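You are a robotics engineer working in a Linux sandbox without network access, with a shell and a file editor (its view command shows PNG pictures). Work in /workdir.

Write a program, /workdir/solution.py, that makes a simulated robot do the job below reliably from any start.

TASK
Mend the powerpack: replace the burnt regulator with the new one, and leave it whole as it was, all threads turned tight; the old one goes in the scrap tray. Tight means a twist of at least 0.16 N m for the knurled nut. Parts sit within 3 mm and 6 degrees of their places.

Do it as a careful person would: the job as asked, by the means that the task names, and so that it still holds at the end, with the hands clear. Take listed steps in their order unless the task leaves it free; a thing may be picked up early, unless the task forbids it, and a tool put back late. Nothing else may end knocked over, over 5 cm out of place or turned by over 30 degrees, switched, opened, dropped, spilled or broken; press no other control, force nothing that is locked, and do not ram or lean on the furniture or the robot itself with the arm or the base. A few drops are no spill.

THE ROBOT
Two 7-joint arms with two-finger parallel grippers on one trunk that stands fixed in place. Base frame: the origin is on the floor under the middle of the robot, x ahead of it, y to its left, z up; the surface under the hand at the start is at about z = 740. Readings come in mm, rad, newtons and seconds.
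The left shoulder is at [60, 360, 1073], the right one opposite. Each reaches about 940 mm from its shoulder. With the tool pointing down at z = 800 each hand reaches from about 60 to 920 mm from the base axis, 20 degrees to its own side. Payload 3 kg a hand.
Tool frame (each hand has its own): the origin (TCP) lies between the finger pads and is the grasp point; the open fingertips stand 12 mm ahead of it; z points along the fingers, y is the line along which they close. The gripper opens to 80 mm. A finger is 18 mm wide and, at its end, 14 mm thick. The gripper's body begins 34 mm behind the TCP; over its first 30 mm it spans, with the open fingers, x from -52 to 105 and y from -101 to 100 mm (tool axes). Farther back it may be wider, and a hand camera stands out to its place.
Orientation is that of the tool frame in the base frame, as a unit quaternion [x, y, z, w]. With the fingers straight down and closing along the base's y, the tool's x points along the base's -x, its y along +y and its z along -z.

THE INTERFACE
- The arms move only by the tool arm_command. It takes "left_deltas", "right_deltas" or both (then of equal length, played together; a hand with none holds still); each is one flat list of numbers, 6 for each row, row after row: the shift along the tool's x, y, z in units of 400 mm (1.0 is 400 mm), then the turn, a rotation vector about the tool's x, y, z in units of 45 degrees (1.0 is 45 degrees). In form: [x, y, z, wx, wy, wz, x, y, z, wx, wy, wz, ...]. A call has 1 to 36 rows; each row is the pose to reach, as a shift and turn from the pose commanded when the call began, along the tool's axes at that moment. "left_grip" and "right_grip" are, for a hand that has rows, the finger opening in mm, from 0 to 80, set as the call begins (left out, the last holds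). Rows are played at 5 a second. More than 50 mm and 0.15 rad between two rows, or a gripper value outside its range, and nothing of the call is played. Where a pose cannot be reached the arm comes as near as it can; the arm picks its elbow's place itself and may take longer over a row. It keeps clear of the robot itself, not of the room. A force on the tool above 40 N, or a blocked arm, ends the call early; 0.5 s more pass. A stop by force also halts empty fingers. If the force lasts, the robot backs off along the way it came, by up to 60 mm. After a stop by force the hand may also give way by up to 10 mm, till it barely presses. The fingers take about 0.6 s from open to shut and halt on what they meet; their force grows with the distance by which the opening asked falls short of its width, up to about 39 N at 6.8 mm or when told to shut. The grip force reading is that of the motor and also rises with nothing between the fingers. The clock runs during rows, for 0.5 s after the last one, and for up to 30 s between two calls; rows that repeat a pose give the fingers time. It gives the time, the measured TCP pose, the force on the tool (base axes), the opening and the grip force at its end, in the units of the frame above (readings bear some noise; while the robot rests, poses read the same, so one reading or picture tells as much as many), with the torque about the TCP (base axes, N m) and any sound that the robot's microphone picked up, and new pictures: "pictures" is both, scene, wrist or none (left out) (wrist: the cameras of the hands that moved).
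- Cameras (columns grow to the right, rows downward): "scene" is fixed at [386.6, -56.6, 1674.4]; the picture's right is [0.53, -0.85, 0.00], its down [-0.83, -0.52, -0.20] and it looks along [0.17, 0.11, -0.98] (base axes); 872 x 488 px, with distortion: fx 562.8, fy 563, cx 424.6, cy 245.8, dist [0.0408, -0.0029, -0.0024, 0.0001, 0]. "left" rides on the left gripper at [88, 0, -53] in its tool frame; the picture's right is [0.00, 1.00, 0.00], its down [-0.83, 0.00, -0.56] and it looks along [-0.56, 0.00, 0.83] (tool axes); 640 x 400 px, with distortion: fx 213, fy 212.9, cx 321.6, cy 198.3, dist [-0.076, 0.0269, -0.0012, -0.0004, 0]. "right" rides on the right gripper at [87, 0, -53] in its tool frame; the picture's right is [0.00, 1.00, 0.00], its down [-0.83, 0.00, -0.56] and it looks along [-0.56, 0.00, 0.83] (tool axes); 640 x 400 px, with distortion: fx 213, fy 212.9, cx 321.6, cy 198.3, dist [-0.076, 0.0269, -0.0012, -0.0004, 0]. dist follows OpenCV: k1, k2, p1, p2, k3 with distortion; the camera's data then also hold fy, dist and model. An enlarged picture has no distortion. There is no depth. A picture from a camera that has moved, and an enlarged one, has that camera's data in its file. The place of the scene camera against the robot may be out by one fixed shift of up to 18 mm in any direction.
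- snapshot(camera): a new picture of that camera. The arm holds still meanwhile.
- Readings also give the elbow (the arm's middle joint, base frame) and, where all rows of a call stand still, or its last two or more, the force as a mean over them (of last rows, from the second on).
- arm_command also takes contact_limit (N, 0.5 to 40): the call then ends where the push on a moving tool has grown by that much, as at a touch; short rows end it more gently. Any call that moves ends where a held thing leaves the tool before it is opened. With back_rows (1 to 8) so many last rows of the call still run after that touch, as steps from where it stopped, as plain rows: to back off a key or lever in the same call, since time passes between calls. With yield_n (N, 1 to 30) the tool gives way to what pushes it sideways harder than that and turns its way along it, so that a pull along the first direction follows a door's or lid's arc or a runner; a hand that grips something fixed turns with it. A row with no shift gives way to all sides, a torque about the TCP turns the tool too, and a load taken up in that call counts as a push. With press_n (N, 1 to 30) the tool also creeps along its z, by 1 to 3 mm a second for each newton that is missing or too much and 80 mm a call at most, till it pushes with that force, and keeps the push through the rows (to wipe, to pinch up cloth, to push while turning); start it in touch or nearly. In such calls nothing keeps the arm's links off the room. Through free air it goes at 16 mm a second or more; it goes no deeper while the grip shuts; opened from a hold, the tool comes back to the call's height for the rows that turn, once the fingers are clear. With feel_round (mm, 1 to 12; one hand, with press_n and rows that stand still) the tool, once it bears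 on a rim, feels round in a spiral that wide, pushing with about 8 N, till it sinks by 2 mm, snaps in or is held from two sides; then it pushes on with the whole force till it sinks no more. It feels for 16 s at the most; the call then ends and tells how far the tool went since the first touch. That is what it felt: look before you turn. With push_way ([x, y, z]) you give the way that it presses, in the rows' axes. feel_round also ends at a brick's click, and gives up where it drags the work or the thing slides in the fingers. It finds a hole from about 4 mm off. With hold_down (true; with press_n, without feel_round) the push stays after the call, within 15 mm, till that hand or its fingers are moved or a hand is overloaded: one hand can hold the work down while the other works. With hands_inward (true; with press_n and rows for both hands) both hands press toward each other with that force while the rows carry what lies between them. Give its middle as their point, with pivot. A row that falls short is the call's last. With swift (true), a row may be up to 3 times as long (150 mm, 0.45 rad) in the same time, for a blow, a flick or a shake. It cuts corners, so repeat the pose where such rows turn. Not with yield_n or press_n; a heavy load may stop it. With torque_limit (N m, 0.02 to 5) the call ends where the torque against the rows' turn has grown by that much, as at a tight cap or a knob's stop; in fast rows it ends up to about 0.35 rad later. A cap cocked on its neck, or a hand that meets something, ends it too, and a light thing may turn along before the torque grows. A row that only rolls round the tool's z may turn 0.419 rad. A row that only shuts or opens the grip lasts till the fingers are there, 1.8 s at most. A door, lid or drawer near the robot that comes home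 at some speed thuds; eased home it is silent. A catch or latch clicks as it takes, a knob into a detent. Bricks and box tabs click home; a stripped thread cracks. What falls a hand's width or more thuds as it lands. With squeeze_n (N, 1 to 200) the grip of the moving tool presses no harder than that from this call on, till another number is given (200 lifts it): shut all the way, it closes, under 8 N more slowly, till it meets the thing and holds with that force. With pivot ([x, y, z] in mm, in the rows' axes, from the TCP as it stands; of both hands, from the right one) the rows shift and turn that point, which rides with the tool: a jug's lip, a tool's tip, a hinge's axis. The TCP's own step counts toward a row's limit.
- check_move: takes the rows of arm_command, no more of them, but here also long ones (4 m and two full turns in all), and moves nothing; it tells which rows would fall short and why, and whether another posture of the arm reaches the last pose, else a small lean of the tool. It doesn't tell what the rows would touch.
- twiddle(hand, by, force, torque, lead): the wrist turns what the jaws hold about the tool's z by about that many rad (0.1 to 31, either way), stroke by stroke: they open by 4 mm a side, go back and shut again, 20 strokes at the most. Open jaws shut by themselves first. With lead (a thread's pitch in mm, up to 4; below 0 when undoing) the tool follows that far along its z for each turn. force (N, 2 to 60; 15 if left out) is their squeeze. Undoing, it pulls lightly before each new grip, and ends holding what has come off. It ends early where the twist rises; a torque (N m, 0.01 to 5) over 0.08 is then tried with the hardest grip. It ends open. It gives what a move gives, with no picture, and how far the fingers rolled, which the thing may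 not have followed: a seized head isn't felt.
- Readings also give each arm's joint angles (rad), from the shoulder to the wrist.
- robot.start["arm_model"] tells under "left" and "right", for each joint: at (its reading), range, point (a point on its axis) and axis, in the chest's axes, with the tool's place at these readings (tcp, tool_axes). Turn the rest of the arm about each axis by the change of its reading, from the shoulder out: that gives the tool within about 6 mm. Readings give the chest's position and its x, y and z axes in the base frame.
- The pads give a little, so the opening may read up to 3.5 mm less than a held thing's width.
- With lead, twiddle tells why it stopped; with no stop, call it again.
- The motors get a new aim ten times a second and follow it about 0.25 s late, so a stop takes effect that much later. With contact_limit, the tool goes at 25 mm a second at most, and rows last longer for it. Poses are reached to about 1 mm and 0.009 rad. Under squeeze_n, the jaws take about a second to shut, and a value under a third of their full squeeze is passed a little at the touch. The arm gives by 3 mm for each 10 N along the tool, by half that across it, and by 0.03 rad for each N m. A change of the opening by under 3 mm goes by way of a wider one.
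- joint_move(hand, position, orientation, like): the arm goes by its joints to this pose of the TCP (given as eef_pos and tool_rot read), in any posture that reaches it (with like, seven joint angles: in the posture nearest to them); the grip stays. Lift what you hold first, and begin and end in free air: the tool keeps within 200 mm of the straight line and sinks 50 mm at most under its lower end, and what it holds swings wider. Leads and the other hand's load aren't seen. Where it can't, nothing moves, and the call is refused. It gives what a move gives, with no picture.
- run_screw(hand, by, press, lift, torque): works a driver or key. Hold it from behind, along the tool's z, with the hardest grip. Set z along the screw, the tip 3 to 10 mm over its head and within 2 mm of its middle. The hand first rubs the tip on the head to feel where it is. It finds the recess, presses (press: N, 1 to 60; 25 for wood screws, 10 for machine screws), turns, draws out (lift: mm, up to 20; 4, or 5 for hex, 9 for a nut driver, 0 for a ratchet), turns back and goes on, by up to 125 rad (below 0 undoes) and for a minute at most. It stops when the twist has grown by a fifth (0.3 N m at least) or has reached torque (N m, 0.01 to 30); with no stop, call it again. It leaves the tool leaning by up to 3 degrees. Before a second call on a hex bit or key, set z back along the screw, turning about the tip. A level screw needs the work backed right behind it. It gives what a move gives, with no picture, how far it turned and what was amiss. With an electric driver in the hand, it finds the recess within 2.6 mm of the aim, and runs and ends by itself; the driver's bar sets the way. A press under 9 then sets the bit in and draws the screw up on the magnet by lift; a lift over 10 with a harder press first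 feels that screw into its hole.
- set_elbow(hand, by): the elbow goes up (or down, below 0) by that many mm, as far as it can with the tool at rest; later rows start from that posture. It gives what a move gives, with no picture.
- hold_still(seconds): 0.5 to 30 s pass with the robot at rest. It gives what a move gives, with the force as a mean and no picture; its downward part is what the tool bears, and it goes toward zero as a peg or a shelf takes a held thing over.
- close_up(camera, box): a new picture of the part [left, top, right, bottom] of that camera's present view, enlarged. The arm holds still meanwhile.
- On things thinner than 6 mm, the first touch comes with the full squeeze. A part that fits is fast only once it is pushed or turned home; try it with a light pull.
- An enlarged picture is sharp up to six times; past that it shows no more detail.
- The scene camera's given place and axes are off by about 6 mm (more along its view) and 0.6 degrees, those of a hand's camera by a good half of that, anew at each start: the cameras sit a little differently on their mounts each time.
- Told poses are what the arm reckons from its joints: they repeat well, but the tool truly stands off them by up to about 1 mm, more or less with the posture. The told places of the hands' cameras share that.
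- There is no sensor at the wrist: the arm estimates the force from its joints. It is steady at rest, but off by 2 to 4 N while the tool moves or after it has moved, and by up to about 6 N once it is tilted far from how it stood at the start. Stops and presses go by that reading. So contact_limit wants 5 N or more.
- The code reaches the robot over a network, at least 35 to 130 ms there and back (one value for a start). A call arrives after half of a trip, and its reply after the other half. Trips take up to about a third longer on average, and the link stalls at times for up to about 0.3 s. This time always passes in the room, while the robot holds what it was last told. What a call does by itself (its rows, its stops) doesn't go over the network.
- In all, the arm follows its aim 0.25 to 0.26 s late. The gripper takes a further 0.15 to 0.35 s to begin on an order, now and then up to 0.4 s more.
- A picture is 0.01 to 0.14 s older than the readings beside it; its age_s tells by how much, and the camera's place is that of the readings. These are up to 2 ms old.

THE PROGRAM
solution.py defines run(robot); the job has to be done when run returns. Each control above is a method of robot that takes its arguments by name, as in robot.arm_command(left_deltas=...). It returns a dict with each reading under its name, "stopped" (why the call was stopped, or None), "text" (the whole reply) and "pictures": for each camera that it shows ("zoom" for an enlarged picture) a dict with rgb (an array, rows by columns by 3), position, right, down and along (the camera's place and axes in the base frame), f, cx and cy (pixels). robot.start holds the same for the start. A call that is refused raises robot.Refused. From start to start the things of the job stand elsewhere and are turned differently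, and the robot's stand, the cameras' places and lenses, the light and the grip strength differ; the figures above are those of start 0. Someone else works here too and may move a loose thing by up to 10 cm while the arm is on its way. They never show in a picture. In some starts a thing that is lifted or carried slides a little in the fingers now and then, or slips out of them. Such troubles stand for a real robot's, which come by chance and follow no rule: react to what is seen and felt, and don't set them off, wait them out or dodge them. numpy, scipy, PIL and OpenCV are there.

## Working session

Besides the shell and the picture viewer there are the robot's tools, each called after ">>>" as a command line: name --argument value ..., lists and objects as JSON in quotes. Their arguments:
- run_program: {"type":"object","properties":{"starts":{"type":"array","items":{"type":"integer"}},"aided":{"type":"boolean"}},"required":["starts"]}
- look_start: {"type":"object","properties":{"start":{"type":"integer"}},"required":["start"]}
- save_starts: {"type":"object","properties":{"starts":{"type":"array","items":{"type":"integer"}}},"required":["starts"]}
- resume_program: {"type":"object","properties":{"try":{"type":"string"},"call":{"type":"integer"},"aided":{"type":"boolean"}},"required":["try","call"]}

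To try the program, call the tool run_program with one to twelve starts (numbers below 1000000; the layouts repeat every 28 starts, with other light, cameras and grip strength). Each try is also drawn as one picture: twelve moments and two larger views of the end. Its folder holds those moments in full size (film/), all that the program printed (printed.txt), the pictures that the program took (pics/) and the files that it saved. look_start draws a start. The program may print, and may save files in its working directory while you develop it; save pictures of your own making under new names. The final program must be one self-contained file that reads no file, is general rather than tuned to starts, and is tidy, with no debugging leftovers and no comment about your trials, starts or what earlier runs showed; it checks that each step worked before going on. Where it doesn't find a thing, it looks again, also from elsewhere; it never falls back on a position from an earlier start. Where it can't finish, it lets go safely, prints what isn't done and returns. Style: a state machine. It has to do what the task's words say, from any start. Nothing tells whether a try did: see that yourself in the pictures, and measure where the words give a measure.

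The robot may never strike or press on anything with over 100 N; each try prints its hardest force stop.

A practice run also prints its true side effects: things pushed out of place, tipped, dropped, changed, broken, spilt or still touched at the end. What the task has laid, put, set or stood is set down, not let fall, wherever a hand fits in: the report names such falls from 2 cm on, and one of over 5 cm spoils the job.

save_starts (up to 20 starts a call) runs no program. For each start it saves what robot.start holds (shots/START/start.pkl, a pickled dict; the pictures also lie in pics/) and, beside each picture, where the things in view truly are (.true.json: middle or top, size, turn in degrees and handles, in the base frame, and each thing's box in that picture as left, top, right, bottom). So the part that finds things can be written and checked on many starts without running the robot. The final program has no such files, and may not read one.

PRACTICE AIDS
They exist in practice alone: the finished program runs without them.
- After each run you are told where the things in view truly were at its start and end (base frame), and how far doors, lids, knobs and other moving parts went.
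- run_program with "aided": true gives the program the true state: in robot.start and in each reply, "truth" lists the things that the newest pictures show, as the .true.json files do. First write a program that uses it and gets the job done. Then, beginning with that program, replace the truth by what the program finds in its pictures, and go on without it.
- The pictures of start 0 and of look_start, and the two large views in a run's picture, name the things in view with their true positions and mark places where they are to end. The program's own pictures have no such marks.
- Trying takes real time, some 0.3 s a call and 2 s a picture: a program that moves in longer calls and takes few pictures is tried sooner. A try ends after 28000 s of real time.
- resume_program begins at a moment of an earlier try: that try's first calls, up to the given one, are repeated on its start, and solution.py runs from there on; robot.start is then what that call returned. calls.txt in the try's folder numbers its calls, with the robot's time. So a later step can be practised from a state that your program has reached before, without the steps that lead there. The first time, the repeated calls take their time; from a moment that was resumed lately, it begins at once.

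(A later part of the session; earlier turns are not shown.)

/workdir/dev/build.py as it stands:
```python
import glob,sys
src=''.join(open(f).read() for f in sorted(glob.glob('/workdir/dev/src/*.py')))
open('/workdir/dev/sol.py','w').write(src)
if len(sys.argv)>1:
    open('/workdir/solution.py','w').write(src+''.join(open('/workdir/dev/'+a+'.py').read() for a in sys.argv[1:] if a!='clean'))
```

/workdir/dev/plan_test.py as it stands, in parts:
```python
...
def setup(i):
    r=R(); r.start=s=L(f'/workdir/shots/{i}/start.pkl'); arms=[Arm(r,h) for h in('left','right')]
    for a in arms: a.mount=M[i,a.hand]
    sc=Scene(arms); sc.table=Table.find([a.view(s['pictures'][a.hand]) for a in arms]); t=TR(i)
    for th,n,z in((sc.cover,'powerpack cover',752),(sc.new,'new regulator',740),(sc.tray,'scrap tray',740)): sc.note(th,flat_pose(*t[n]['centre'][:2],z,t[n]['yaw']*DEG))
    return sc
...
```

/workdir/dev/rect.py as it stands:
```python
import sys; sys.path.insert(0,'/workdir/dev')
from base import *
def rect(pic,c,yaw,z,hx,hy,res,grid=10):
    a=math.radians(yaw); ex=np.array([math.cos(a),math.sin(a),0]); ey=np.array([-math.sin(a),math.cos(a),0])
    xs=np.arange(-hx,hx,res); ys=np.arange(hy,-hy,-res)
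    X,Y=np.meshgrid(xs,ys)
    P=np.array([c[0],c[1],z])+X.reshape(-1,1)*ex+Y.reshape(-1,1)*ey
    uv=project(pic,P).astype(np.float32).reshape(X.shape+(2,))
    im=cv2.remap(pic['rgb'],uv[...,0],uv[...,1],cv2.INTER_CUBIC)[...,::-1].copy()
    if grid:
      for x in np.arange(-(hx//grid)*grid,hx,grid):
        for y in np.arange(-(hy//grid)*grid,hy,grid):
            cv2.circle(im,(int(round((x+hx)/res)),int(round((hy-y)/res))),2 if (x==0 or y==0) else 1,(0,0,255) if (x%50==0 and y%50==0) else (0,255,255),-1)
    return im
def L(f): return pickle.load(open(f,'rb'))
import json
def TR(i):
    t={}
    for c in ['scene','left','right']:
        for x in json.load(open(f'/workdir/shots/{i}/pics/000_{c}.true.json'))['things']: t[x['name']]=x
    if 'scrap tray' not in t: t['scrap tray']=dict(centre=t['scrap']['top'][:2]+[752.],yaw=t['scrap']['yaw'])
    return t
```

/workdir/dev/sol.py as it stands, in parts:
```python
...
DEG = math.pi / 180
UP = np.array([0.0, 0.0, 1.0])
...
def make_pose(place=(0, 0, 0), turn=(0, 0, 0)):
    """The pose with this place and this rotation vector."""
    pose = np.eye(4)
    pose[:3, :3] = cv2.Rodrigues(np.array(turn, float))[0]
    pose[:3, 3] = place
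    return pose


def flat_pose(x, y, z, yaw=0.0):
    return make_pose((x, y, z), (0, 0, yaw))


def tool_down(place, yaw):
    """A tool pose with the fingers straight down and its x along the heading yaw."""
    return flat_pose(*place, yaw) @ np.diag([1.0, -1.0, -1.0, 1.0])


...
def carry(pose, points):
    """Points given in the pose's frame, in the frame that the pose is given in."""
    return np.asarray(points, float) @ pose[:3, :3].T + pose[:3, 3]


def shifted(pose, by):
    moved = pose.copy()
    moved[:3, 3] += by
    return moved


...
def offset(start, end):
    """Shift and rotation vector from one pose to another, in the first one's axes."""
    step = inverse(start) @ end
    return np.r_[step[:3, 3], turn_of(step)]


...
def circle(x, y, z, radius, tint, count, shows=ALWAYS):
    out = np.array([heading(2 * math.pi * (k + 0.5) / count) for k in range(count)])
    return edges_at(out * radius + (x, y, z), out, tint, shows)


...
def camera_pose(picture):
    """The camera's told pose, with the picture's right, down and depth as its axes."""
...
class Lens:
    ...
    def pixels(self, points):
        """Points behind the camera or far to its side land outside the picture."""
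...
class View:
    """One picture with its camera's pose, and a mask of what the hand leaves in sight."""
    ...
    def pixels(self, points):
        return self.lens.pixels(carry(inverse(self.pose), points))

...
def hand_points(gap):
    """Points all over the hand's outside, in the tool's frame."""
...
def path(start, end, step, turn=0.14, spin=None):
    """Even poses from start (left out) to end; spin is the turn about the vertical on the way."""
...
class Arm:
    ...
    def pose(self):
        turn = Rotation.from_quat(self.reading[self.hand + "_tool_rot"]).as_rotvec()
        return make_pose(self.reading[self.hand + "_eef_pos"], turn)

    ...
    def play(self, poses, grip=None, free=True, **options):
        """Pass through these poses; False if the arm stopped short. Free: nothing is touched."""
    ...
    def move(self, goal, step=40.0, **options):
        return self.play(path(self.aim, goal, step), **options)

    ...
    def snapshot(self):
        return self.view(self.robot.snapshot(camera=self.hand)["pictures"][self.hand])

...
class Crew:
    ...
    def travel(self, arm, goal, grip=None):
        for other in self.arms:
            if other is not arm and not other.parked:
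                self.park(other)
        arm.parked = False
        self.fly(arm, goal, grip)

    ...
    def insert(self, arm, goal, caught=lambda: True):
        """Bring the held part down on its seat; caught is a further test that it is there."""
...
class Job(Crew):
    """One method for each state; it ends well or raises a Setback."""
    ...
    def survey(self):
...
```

View /workdir/view/m.png

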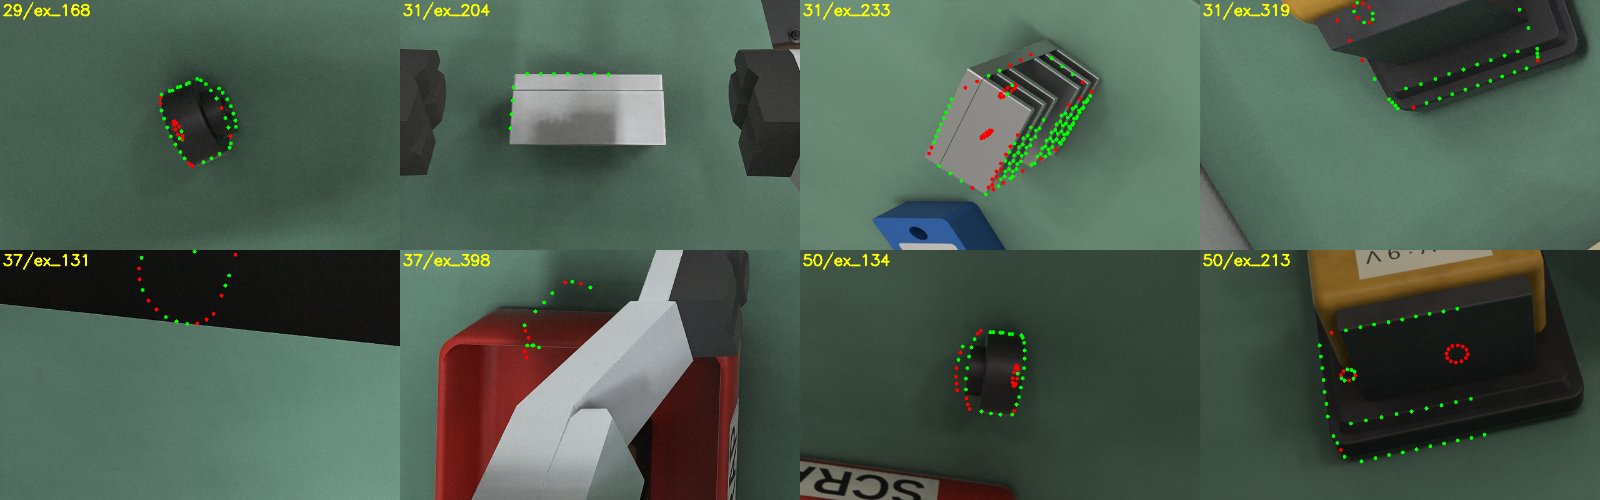

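```bash
cd /workdir; cat runs/022_start*/printed.txt | grep -E "^FELL" | awk '{n=$2; for(i=1;i<=NF;i++) if($i=="tilt") t=$(i+1); b=(t<6?"level":t<30?"askew":t<60?"30-60":t<125?"side":"over"); c[n" "b]++} END{for(k in c) print k, c[k]}' | sort; grep -h -E "^LOST" runs/022_start*/printed.txt | sort | uniq -c; grep -E "FELL cover" runs/022_start*/printed.txt | cut -c6-; echo; grep -h "held thing left" runs/0{1,2}[0-9]_start*/log.txt 2>/dev/null| grep SETBACK | sed 's/.*SETBACK//' | cut -c1-70 | sort | uniq -c; grep -h "has slipped" runs/0{19,20,21}_start*/log.txt | sed 's/.*SETBACK//' | sort | uniq -c
```

```text
burnt askew 1
burnt level 20
burnt over 1
cover 30-60 1
cover askew 1
cover level 7
cover over 1
heat askew 1
heat level 12
heat over 4
knurled 30-60 4
knurled level 27
knurled over 8
knurled side 3
new askew 2
new level 15
new over 2
      1 LOST burnt regulator the burnt regulator was not where it had been seen
      1 LOST cover the cover is nowhere to be seen
      2 LOST cover the left arm stopped on its way: out of reach
      3 LOST heat sink the heat sink is nowhere to be seen
      1 LOST heat sink the left arm stopped on its way: out of reach
      1 LOST knurled nut the knurled nut is nowhere to be seen
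      2 LOST knurled nut the right arm stopped lowering the knurled nut: stopped in row 7 (right hand): the force on the tool changed by as much as was asked; the commanded pose now lies on the row's line, as far along as the tool got
      1 LOST new regulator the left arm stopped on its way: out of reach
      1 LOST new regulator the new regulator is nowhere to be seen
022_start0/printed.txt:FELL cover tilt 0 z [740.0, 806.0]
022_start0/printed.txt:FELL cover tilt 20 z [740.0, 865.0]
022_start22/printed.txt:FELL cover tilt 0 z [752.0, 818.0]
022_start22/printed.txt:FELL cover tilt 0 z [752.0, 818.0]
022_start3/printed.txt:FELL cover tilt 56 z [740.0, 852.0]
022_start5/printed.txt:FELL cover tilt 5 z [755.0, 833.0]
022_start5/printed.txt:FELL cover tilt 3 z [756.0, 832.0]
022_start7/printed.txt:FELL cover tilt 5 z [752.0, 834.0]
022_start7/printed.txt:FELL cover tilt 5 z [752.0, 834.0]
022_start9/printed.txt:FELL cover tilt 173 z [727.0, 813.0]

      1  the left arm stopped lifting the burnt regulator: stopped in row 2 (l
      2  the left arm stopped lifting the burnt regulator: stopped in row 3 (l
      1  the left arm stopped lifting the burnt regulator: stopped in row 6 (l
      1  the left arm stopped lifting the cover: stopped in row 4 (left hand):
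      2  the left arm stopped lifting the new regulator: stopped in row 5 (lef
      1  the left arm stopped lowering the knurled nut: stopped in row 16 (lef
      1  the left arm stopped on its way: stopped in row 1 (right hand): the h
      1  the right arm stopped on its way: stopped in row 10 (right hand): the
      1  the right arm stopped on its way: stopped in row 12 (right hand): the
      1  the right arm stopped on its way: stopped in row 9 (right hand): the 
```

```bash
cd /workdir; cat > dev/lean.py <<'EOF'


def run(robot):
    job = Job(robot); job.survey(); scene = job.scene
    arm = min(job.arms, key=lambda a: np.linalg.norm(a.shoulder - scene.table.pose[:3, 3])); h = arm.hand
    def show(tag, ok=None):
        r = arm.reading; e = np.array(r[h + "_elbow"]) - arm.shoulder; w = arm.pose[:3, 3] - arm.shoulder
        side = np.cross(UP, w); side /= np.linalg.norm(side)
        print("%-14s %s t %.0f J %s side %.0f miss %s %s" % (tag, ok, r["clock"], np.round(r[h + "_joint angles"], 2), e @ side, np.round(offset(want, arm.pose) * [1,1,1,57,57,57]).astype(int), (r["stopped"] or "")[:70]))
        if r["stopped"] and "40 N" in r["stopped"]: raise SystemExit
    home = robot.start[h + "_joint angles"]
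    for x0, roll, lean, y0 in ((430, 0, 0, -300), (390, 60, 0, -300), (390, -90, 0, -300), (350, 60, 0, -380), (350, -90, 0, -380), (350, 0, 15, -380), (350, 90, 10, -380), (420, 20, -20, -320)):
        place = np.array((x0, y0, 850.0)); x, y, _ = arm.shoulder - place
        print("PLACE d %.0f roll %d lean %d" % (math.hypot(x, y), roll, lean))
        up = tool_down(place, math.atan2(y, x) + roll * DEG) @ make_pose(turn=(0, lean * DEG, 0))
        try:
            want = up; job.travel(arm, up); show("  over")
            want = shifted(up, UP * -80); ok = arm.move(want, 10, contact_limit=8); show("  down", ok)
            want = up; ok = arm.move(want, 20); show("  back", ok)
            want = tool_down((500, -330, 900), math.pi); job.travel(arm, want); show("  away")
        except Setback as e: show("  SETBACK")
        if abs(arm.reading[h + "_joint angles"][4]) > 0.5:
            arm.reading = robot.set_elbow(hand=h, by=150); arm.aim = arm.pose; show("  elbow up")
        if abs(arm.reading[h + "_joint angles"][4]) > 0.9:
            want = tool_down((305, -271, 1150), 150 * DEG); ok = arm.move(want); show("  park", ok)
            arm.reading = robot.joint_move(hand=h, position=want[:3, 3].tolist(), orientation=Rotation.from_matrix(want[:3, :3]).as_quat().tolist(), like=home); arm.aim = arm.pose; show("  joint_move")
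EOF
python3 dev/build.py lean
```

```text
(no output)
```

>>> run_program --starts '[3]' --aided true

```text
start 3: the program ran to its end; ended at 92 s after 41 calls; force stops 0; side effects: none; picture: runs/026_start3/film.png
truly, at the start (base frame, mm): powerpack base middle [521.0, -556.0, 776.0], turned -171.0 degrees; new regulator middle [329.0, -490.0, 748.0], turned 130.0 degrees; powerpack cover middle [521.0, -556.0, 785.0], turned -171.0 degrees; knurled nut middle [535.0, -554.0, 812.0], turned -171.0 degrees; scrap top [527.0, -393.0, 744.0], turned -33.0 degrees; scrap tray middle [527.0, -393.0, 752.0], turned -33.0 degrees
truly, at the end (base frame, mm): powerpack base middle [521.0, -556.0, 776.0], turned -171.0 degrees; new regulator middle [329.0, -490.0, 748.0], turned 130.0 degrees; powerpack cover middle [521.0, -556.0, 785.0], turned -171.0 degrees; knurled nut middle [535.0, -554.0, 812.0], turned -171.0 degrees; scrap top [527.0, -393.0, 744.0], turned -33.0 degrees; scrap tray middle [527.0, -393.0, 752.0], turned -33.0 degrees
 -0.54  0.04  1.97] side -27 miss [0 0 0 0 0 0] 
  back         True t 33 J [-0.2  -0.11  0.42  2.93  0.14  0.32  1.48] side 16 miss [0 0 0 0 0 0] 
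  away         None t 36 J [-0.19 -0.    0.25  2.59  0.01  0.56  0.06] side 0 miss [0 0 0 0 0 0] 
PLACE d 291 roll 60 lean 0
  over         None t 39 J [-0.72 -0.28  0.85  3.03  0.62  0.36 -1.46] side 72 miss [-1  0  0  0  0  0] 
  down         True t 44 J [-1.74 -0.57  2.09  2.83  1.57  0.49 -2.12] side 198 miss [0 0 0 0 0 0] 
  back         True t 46 J [-1.1  -0.56  1.37  2.97  1.12  0.62 -1.78] side 175 miss [0 0 0 0 0 0] 
  away         None t 48 J [-1.47 -0.77  1.59  2.51  1.03  0.94 -0.64] side 223 miss [0 0 0 0 0 0] 
  elbow up     None t 49 J [-1.45 -0.16  1.56  2.58  0.3   0.58 -0.15] side 53 miss [ 0 -1  0  0  0  0] 
PLACE d 291 roll -90 lean 0
  over         None t 52 J [-1.07 -0.51  1.33  2.98  1.06  0.57  0.87] side 159 miss [1 0 0 0 0 0] 
  down         True t 56 J [-1.91 -0.45  2.23  2.83  1.51  0.35  0.5 ] side 159 miss [0 1 0 0 0 0] 
  back         True t 58 J [-1.05 -0.49  1.3   2.98  1.04  0.56  0.89] side 152 miss [0 0 0 0 0 0] 
  away         None t 61 J [-1.45 -0.1   1.54  2.59  0.2   0.57 -0.08] side 34 miss [0 0 0 0 0 0] 
PLACE d 291 roll 0 lean 15
  over         None t 63 J [-1.11 -0.3   1.16  2.88  0.45  0.71 -0.32] side 90 miss [1 0 0 0 0 0] 
  down         True t 67 J [-1.14  0.36  0.86  2.81 -0.75  0.48  0.53] side -111 miss [0 0 1 0 0 0] 
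  back         True t 68 J [-2.11  0.34  1.9   2.87 -0.52  0.73  0.36] side -106 miss [0 0 0 0 0 0] 
  away         None t 70 J [-1.58  0.1   1.63  2.59 -0.18  0.56  0.2 ] side -33 miss [-1  0  0  0  0  0] 
PLACE d 291 roll 90 lean 10
  over         None t 74 J [-2.3   0.35  2.07  2.98 -1.03  0.57 -0.76] side -102 miss [0 0 0 0 0 0] 
  down         True t 78 J [-2.43 -0.27  2.38  2.97 -0.49 -0.02 -1.04] side 60 miss [0 0 0 0 0 0] 
  back         True t 80 J [-2.31  0.35  2.08  2.98 -1.03  0.56 -0.76] side -99 miss [0 0 0 0 0 0] 
  away         None t 82 J [-1.9   0.02  1.96  2.59 -0.03  0.56  0.09] side -6 miss [0 0 0 0 0 0] 
PLACE d 362 roll 20 lean -20
  over         None t 84 J [-1.5   0.14  1.47  3.01 -0.15 -0.2  -0.36] side -56 miss [0 0 0 0 0 0] 
  down         True t 88 J [-0.6   0.5   0.65  2.91  0.26 -0.5  -0.77] side -99 miss [0 0 0 0 0 0] 
  back         True t 90 J [-1.46  0.13  1.41  3.01 -0.24 -0.19 -0.29] side -53 miss [0 0 0 0 0 0] 
  away         None t 92 J [-1.67  0.04  1.72  2.59 -0.08  0.56  0.13] side -16 miss [0 0 0 0 0 0]
```

```bash
cd /workdir; cut -c1-170 runs/026_start3/printed.txt | head -32
```

```text
PLACE d 375 roll 0 lean 0
  over         None t 8 J [-0.06 -0.01  0.22  2.81  0.    0.35  0.  ] side 1 miss [1 1 0 0 0 0] 
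  down         True t 12 J [ 0.03  0.3   0.07  2.75 -0.22  0.09  0.16] side -15 miss [-1  0  0  0  0  0] 
  back         True t 14 J [-0.07 -0.01  0.24  2.81  0.01  0.34 -0.01] side 1 miss [0 0 0 0 0 0] 
  away         None t 15 J [-0.12 -0.    0.18  2.59  0.01  0.56  0.06] side 0 miss [0 0 0 0 0 0] 
PLACE d 335 roll 60 lean 0
  over         None t 18 J [ 0.03 -0.11  0.17  2.93  0.05  0.31 -1.09] side 6 miss [0 0 0 0 0 0] 
  down         True t 22 J [ 0.11  0.25  0.01  2.87 -0.21  0.02 -0.89] side -9 miss [0 0 0 0 0 0] 
  back         True t 23 J [-0.01 -0.11  0.21  2.93  0.07  0.31 -1.09] side 8 miss [0 0 0 0 0 0] 
  away         None t 26 J [-0.14 -0.    0.21  2.59  0.    0.56  0.06] side 1 miss [0 0 0 0 0 0] 
PLACE d 335 roll -90 lean 0
  over         None t 28 J [-0.23 -0.11  0.46  2.93  0.14  0.32  1.48] side 18 miss [0 0 1 0 0 0] 
  down         True t 32 J [-0.03  0.26  0.07  2.85 -0.54  0.04  1.97] side -27 miss [0 0 0 0 0 0] 
  back         True t 33 J [-0.2  -0.11  0.42  2.93  0.14  0.32  1.48] side 16 miss [0 0 0 0 0 0] 
  away         None t 36 J [-0.19 -0.    0.25  2.59  0.01  0.56  0.06] side 0 miss [0 0 0 0 0 0] 
PLACE d 291 roll 60 lean 0
  over         None t 39 J [-0.72 -0.28  0.85  3.03  0.62  0.36 -1.46] side 72 miss [-1  0  0  0  0  0] 
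  down         True t 44 J [-1.74 -0.57  2.09  2.83  1.57  0.49 -2.12] side 198 miss [0 0 0 0 0 0] 
  back         True t 46 J [-1.1  -0.56  1.37  2.97  1.12  0.62 -1.78] side 175 miss [0 0 0 0 0 0] 
  away         None t 48 J [-1.47 -0.77  1.59  2.51  1.03  0.94 -0.64] side 223 miss [0 0 0 0 0 0] 
  elbow up     None t 49 J [-1.45 -0.16  1.56  2.58  0.3   0.58 -0.15] side 53 miss [ 0 -1  0  0  0  0] 
PLACE d 291 roll -90 lean 0
  over         None t 52 J [-1.07 -0.51  1.33  2.98  1.06  0.57  0.87] side 159 miss [1 0 0 0 0 0] 
  down         True t 56 J [-1.91 -0.45  2.23  2.83  1.51  0.35  0.5 ] side 159 miss [0 1 0 0 0 0] 
  back         True t 58 J [-1.05 -0.49  1.3   2.98  1.04  0.56  0.89] side 152 miss [0 0 0 0 0 0] 
  away         None t 61 J [-1.45 -0.1   1.54  2.59  0.2   0.57 -0.08] side 34 miss [0 0 0 0 0 0] 
PLACE d 291 roll 0 lean 15
  over         None t 63 J [-1.11 -0.3   1.16  2.88  0.45  0.71 -0.32] side 90 miss [1 0 0 0 0 0] 
  down         True t 67 J [-1.14  0.36  0.86  2.81 -0.75  0.48  0.53] side -111 miss [0 0 1 0 0 0] 
  back         True t 68 J [-2.11  0.34  1.9   2.87 -0.52  0.73  0.36] side -106 miss [0 0 0 0 0 0] 
  away         None t 70 J [-1.58  0.1   1.63  2.59 -0.18  0.56  0.2 ] side -33 miss [-1  0  0  0  0  0] 
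PLACE d 291 roll 90 lean 10
```

```bash
cd /workdir; cat > dev/lean.py <<'EOF'


def run(robot):
    import pickle
    job = Job(robot); job.survey(); scene = job.scene
    arm = job.arms[1]; h = arm.hand; out = []
    up = tool_down((540, -330, 1000), math.pi)
    job.travel(arm, up)
    for turn in ((-80 * DEG, 0, 0), (0, 0, 0)):
        want = up @ make_pose(turn=turn)
        rows = [arm.aim @ make_pose(turn=offset(arm.aim, want)[3:] * k / 12) for k in range(1, 13)]
        if not arm.play(rows, contact_limit=12): print("stopped", arm.reading["stopped"]); break
        pic = robot.snapshot(camera="scene")["pictures"]["scene"]; v = View(pic, camera_pose(pic))
        c = v.pixels(carry(arm.pose, (0, 0, -130))); box = np.r_[c - (160, 90), c + (160, 90)]
        box += np.tile(np.maximum(-box[:2], 0) - np.maximum(box[2:] - v.lens.size, 0), 2)
        z = robot.close_up(camera="scene", box=box.round().astype(int).tolist())["pictures"]["zoom"]
        out.append((z, arm.pose, arm.gap)); print(np.round(arm.reading[h + "_joint angles"], 2), arm.pose[:3, 2].round(2))
    pickle.dump(out, open("hand.pkl", "wb"))
EOF
python3 dev/build.py lean
```

```text
(no output)
```

>>> run_program --starts '[3]' --aided true

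```text
start 3: the program ran to its end; ended at 14 s after 15 calls; force stops 0; side effects: none; picture: runs/027_start3/film.png
truly, at the start (base frame, mm): powerpack base middle [521.0, -556.0, 776.0], turned -171.0 degrees; new regulator middle [329.0, -490.0, 748.0], turned 130.0 degrees; powerpack cover middle [521.0, -556.0, 785.0], turned -171.0 degrees; knurled nut middle [535.0, -554.0, 812.0], turned -171.0 degrees; scrap top [527.0, -393.0, 744.0], turned -33.0 degrees; scrap tray middle [527.0, -393.0, 752.0], turned -33.0 degrees
truly, at the end (base frame, mm): powerpack base middle [521.0, -556.0, 776.0], turned -171.0 degrees; new regulator middle [329.0, -490.0, 748.0], turned 130.0 degrees; powerpack cover middle [521.0, -556.0, 785.0], turned -171.0 degrees; knurled nut middle [535.0, -554.0, 812.0], turned -171.0 degrees; scrap top [527.0, -393.0, 744.0], turned -33.0 degrees; scrap tray middle [527.0, -393.0, 752.0], turned -33.0 degrees
[-0.29  0.25 -0.07  2.23  1.18  1.66 -0.96] [-0.    0.98 -0.18]
[-0.1  -0.11  0.16  2.39  0.02  0.85  0.05] [ 0. -0. -1.]
```

```bash
cd /workdir; cat > dev/showhand.py <<'EOF'
import sys; sys.path.insert(0,'/workdir/dev')
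from sol import *
import pickle
ims=[]
for z,pose,gap in pickle.load(open('runs/027_start3/hand.pkl','rb')):
    v=View(z,camera_pose(z)); im=z['rgb'][...,::-1].copy()
    for p in v.pixels(carry(pose,hand_points(round(gap)))): cv2.circle(im,tuple(p.round().astype(int)),2,(0,0,255),-1)
    for x in (-88,88):
        for zz in (-105,-155): cv2.circle(im,tuple(v.pixels(carry(pose,(x,0,zz))).round().astype(int)),4,(255,0,0) if x<0 else (0,255,255),-1)
    ims.append(im)
cv2.imwrite('view/m.png',np.vstack(ims))
EOF
python3 dev/showhand.py
```

```text
(no output)
```

View /workdir/view/m.png

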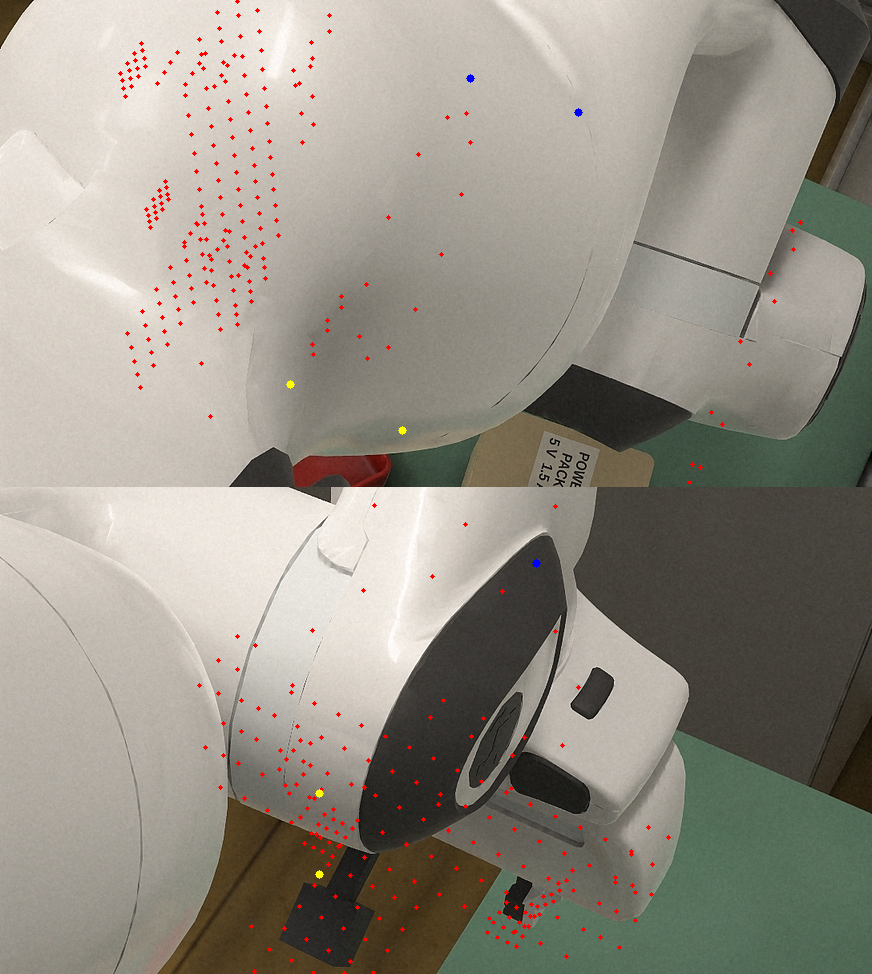

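```bash
cd /workdir; cat > dev/showhand.py <<'EOF'
import sys; sys.path.insert(0,'/workdir/dev')
from sol import *
import pickle
ims=[]
for i in range(28):
    s=pickle.load(open(f'shots/{i}/start.pkl','rb')); z=s['pictures']['scene']; v=View(z,camera_pose(z))
    for h in ('left','right'):
        pose=make_pose(s[h+'_eef_pos'],Rotation.from_quat(s[h+'_tool_rot']).as_rotvec()); c=v.pixels(carry(pose,(0,0,-130)))
        if not(90<c[0]<v.lens.size[0]-90 and 70<c[1]<v.lens.size[1]-70): continue
        im=cv2.resize(z['rgb'][...,::-1],None,fx=2,fy=2)
        for a,col in ((135,(0,0,255)),(225,(255,0,0))):
            for zz in (-105,-155):
                cv2.polylines(im,[(2*v.pixels(carry(pose@flat_pose(0,0,zz,a*DEG),[(50,-22,0),(88,-22,0),(88,22,0),(50,22,0)]))).round().astype(np.int32)],False,col,1)
        im=cv2.getRectSubPix(im,(400,330),tuple(2*c)); cv2.putText(im,f'{i} {h}',(4,24),0,.8,(0,255,255),2); ims.append((h,im))
L=[im for h,im in ims if h=='left'][:6]; R=[im for h,im in ims if h=='right'][:3]; ims=L+R
while len(ims)%3: ims.append(ims[0]*0)
cv2.imwrite('view/m.png',np.vstack([np.hstack(ims[k:k+3]) for k in range(0,len(ims),3)]))
EOF
python3 dev/showhand.py
```

```text
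(no output)
```

View /workdir/view/m.png

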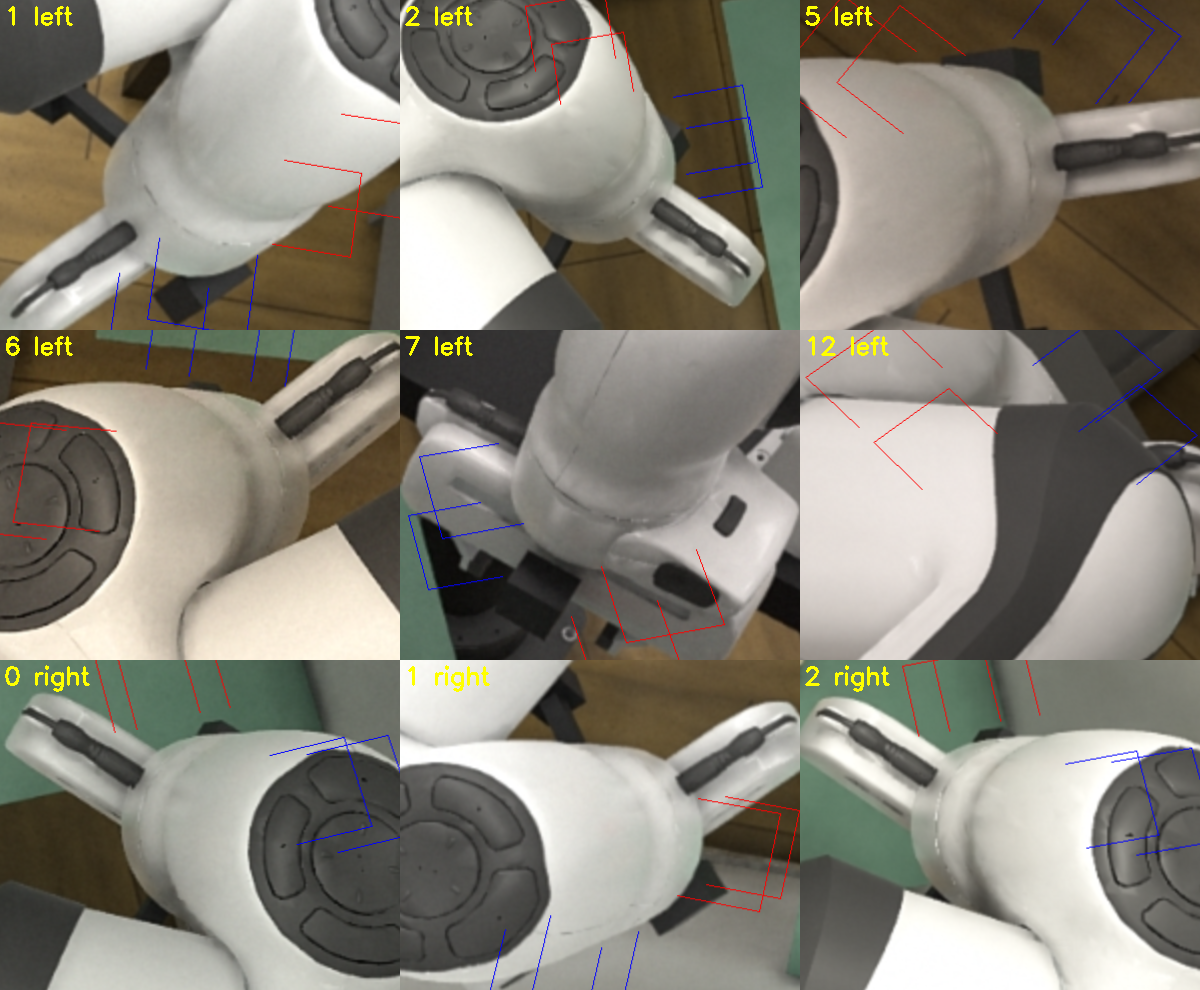

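```bash
cd /workdir; python3 dev/plan_test.py > /tmp/plan_before.txt 2>&1 &
cd /workdir; cat dev/sub.py; wait; cat /tmp/plan_before.txt | cut -c1-200
```

```text
def sub(f,a,b,n=1):
    p='/workdir/dev/src/'+f; s=open(p).read(); assert s.count(a)>=1,(f,a); assert n!=1 or s.count(a)==1,(f,a,s.count(a)); open(p,'w').write(s.replace(a,b))
def between(f,a,b,new):
    p='/workdir/dev/src/'+f; s=open(p).read(); i=s.index(a); j=s.index(b,i) if b else len(s); open(p,'w').write(s[:i]+new+s[j:])
0 h20 nut r 80 | knur r-45p180:8 | cove r0p180:4 | heat l0p180:6 | burn l0p180:0 | new l180p180:1 | heat l0p180:0 | cove l0p180:0 | knur r-45p180:6 1s
1 h11 nut l 120 | knur l0p180:2 | cove l0p180:3 | heat l0p180:7 | burn l0p180:1 | new l0p180:1 | heat l0p180:0 | cove l0p180:0 | knur l0p180:0 1s
2 h9 nut r 155 | knur r0p180:3 | cove r0p180:3 | heat r0p180:7 | burn l0p180t24:9 | new l180p180:1 | heat r0p180:4 | cove r0p180:1 | knur r-15p180:0 1s
3 h9 nut r 155 | knur r0p180:2 | cove r0p180:3 | heat r0p180:4 | burn r0p180:0 | new r0p180:0 | heat r0p180:1 | cove r0p180:1 | knur r15p180:0 1s
4 shift 28 0(r0p180:0) inf>9 nut l 155 | knur l180p180:2 | cove l180p180:8 | heat l180p180:3 | burn l180p180:2 | new ~l0p180:14 l180p180:2 | heat l180p180:1 | cove l180p180:3 | knur l180p180:0 3s
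5 h9 nut r 155 | knur r0p180:2 | cove r0p180:8 | heat r0p180:2 | burn l0p180t24:11 | new r0p180:4 | heat r0p180:0 | cove r0p180:0 | knur r0p180:0 1s
6 h9 nut l 155 | knur l180p180:3 | cove l180p180:9 | heat r0p180:5 | burn l180p180t24:9 | new r0s15p170:24[w9] | heat r0p180:0 | cove r0p180:1 | knur l-165p180:3 1s
7 h9 nut l 155 | knur l180p180:3 | cove l180p180:8 | heat l180p180:5 | burn l180p180:1 | new ~l90p160:43[w11] l180p180:2 | heat l180p180:1 | cove l180p180:3 | knur l180p180:0 1s
8 shift 42 -15(l-90p180:1) inf>9 nut l 145 | knur l-90p180:4 | cove l0p180:4 | heat l0p180:6 | burn l0p180:1 | new l0p180:1 | heat l0p180:1 | cove l0p180:1 | knur l-75p180:0 2s
9 h9 nut r 155 | knur r0p180:2 | cove r0p180:6 | heat r0p180:4 | burn r0p180:0 | new r180p180:1 | heat r0p180:0 | cove r0p180:0 | knur r0p180:0 1s
10 h9 nut r 155 | knur r0p180:3 | cove r0p180:6 | heat l180p180:9 | burn l180p180t8:4 | new r0p180:4 | heat l180p180:5 | cove r0p180:4 | knur r0p180:0 1s
11 h9 nut l 155 | knur l180p180:3 | cove l0p180:4 | heat l180p180:4 | burn l180p180t24:6 | new ~l-90p170:33 l180p180:1 | heat l180p180:1 | cove l0p180:2 | knur l180p180:0 1s
12 h9 nut l 155 | knur l0p180:2 | cove l0p180:3 | heat l0p180:5 | burn l0p180t8:3 | new l0p170:10 | heat l0p180:1 | cove l0p180:1 | knur l15p180:0 1s
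13 h9 nut r 155 | knur r0p180:2 | cove l180p180:29 | heat l180p180:3 | burn l180p180:1 | new l180p180:1 | heat l180p180:0 | cove l180p180:3 | knur r0p180:3 1s
14 h9 nut r 155 | knur r0p180:2 | cove r0p180:11 | heat r0p180:7 | burn l180p180:4 | new r0p180:4 | heat r0p180:1 | cove r0p180:1 | knur r0p180:0 1s
15 h9 nut r 155 | knur r0p180:2 | cove r0p180:7 | heat r0p180:2 | burn l0p180t8:8 | new l0p180:3 | heat r0p180:3 | cove r0p180:1 | knur r-15p180:0 1s
16 shift 42 0(r-90p180:1) inf>9 nut r 155 | knur r-15p180:3 | cove r0p180:3 | heat r0p180:7 | burn l0p170:15[r695] | new r180p180:8 | heat r0p180:0 | cove r0p180:1 | knur r-15p180:0 2s
17 h9 nut r 155 | knur r0p180:2 | cove r0p180:10 | heat r0p180:3 | burn l0p180t8:6 | new ~l90p180:23 l0p180:1 | heat r0p180:3 | cove r0p180:0 | knur r0p180:0 1s
18 h17 nut r 105 | knur r-45p180:3 | cove r0p180:19[w13] | heat r0p180:6[w13] | burn r0p180:4[w13] | new r0s-15p180:21[w13] | heat r0p180:3[w13] | cove r0p180:7[w13] | knur r-45p180:0 1s
19 h9 nut l 155 | knur l180p180:3 | cove l180p180:5 | heat l180p180:6 | burn l180p180t8:3 | new ~r180p180:18 r0p180:1 | heat l180p180:4 | cove l180p180:3 | knur l-165p180:0 1s
20 shift 42 -15(r0p180:0) inf>10 nut l 155 | knur l180p180:2 | cove l180p180:7[w14] | heat l180p180:5[w15] | burn l180p180:2[w15] | new l180p180:13[w8] | heat l180p180:2[w15] | cove l180p180:4[w14] | 
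21 h9 nut r 155 | knur r0p180:2 | cove r0p180:11 | heat r0p180:2 | burn l180p180t8:6 | new l180p180:1 | heat l0p180:1 | cove r0p180:4 | knur r0p180:0 1s
22 h9 nut l 155 | knur l180p180:2 | cove l180p180:9 | heat l180p180:4 | burn l180p180:1 | new r0p180:4 | heat l180p180:3 | cove l180p180:3 | knur l180p180:0 1s
23 h9 nut l 155 | knur l0p180:3 | cove l0p180:3 | heat r0p180:5 | burn l0p180t8:6 | new ~r-90p180:31 r0p180:4[w13] | heat r0p180:0 | cove r0p180:1 | knur l45p180:3 1s
24 h20 nut l 100 | knur l-90p180:3 | cove l0p180:11[w10] | heat l0p180:11[w10] | burn l0p180:9[w10] | new l180p180:9[w10] | heat l-90p180:8 | cove l0p180:8[w10] | knur l-75p180:1 1s
25 h9 nut l 155 | knur l180p180:3 | cove l180p180:6 | heat l180p180:6 | burn l180p180:1 | new l180p180:1 | heat l180p180:1 | cove l180p180:3 | knur l180p180:0 1s
26 h9 nut r 155 | knur r0p180:2 | cove r0p180:12 | heat r0p180:4 | burn ~r0p180:37 l180p170t24:20[r691] | new r0p170:9 | heat r0p180:1 | cove r0p180:1 | knur r15p180:0 1s
27 shift 42 0(r-75p160:13) inf>9 nut r 155 | knur r0p180:2 | cove r0p180:3 | heat r0p180:5 | burn l0p170:14[r693] | new r0p180:3 | heat r0p180:1 | cove r0p180:1 | knur r0p180:0 2s
```

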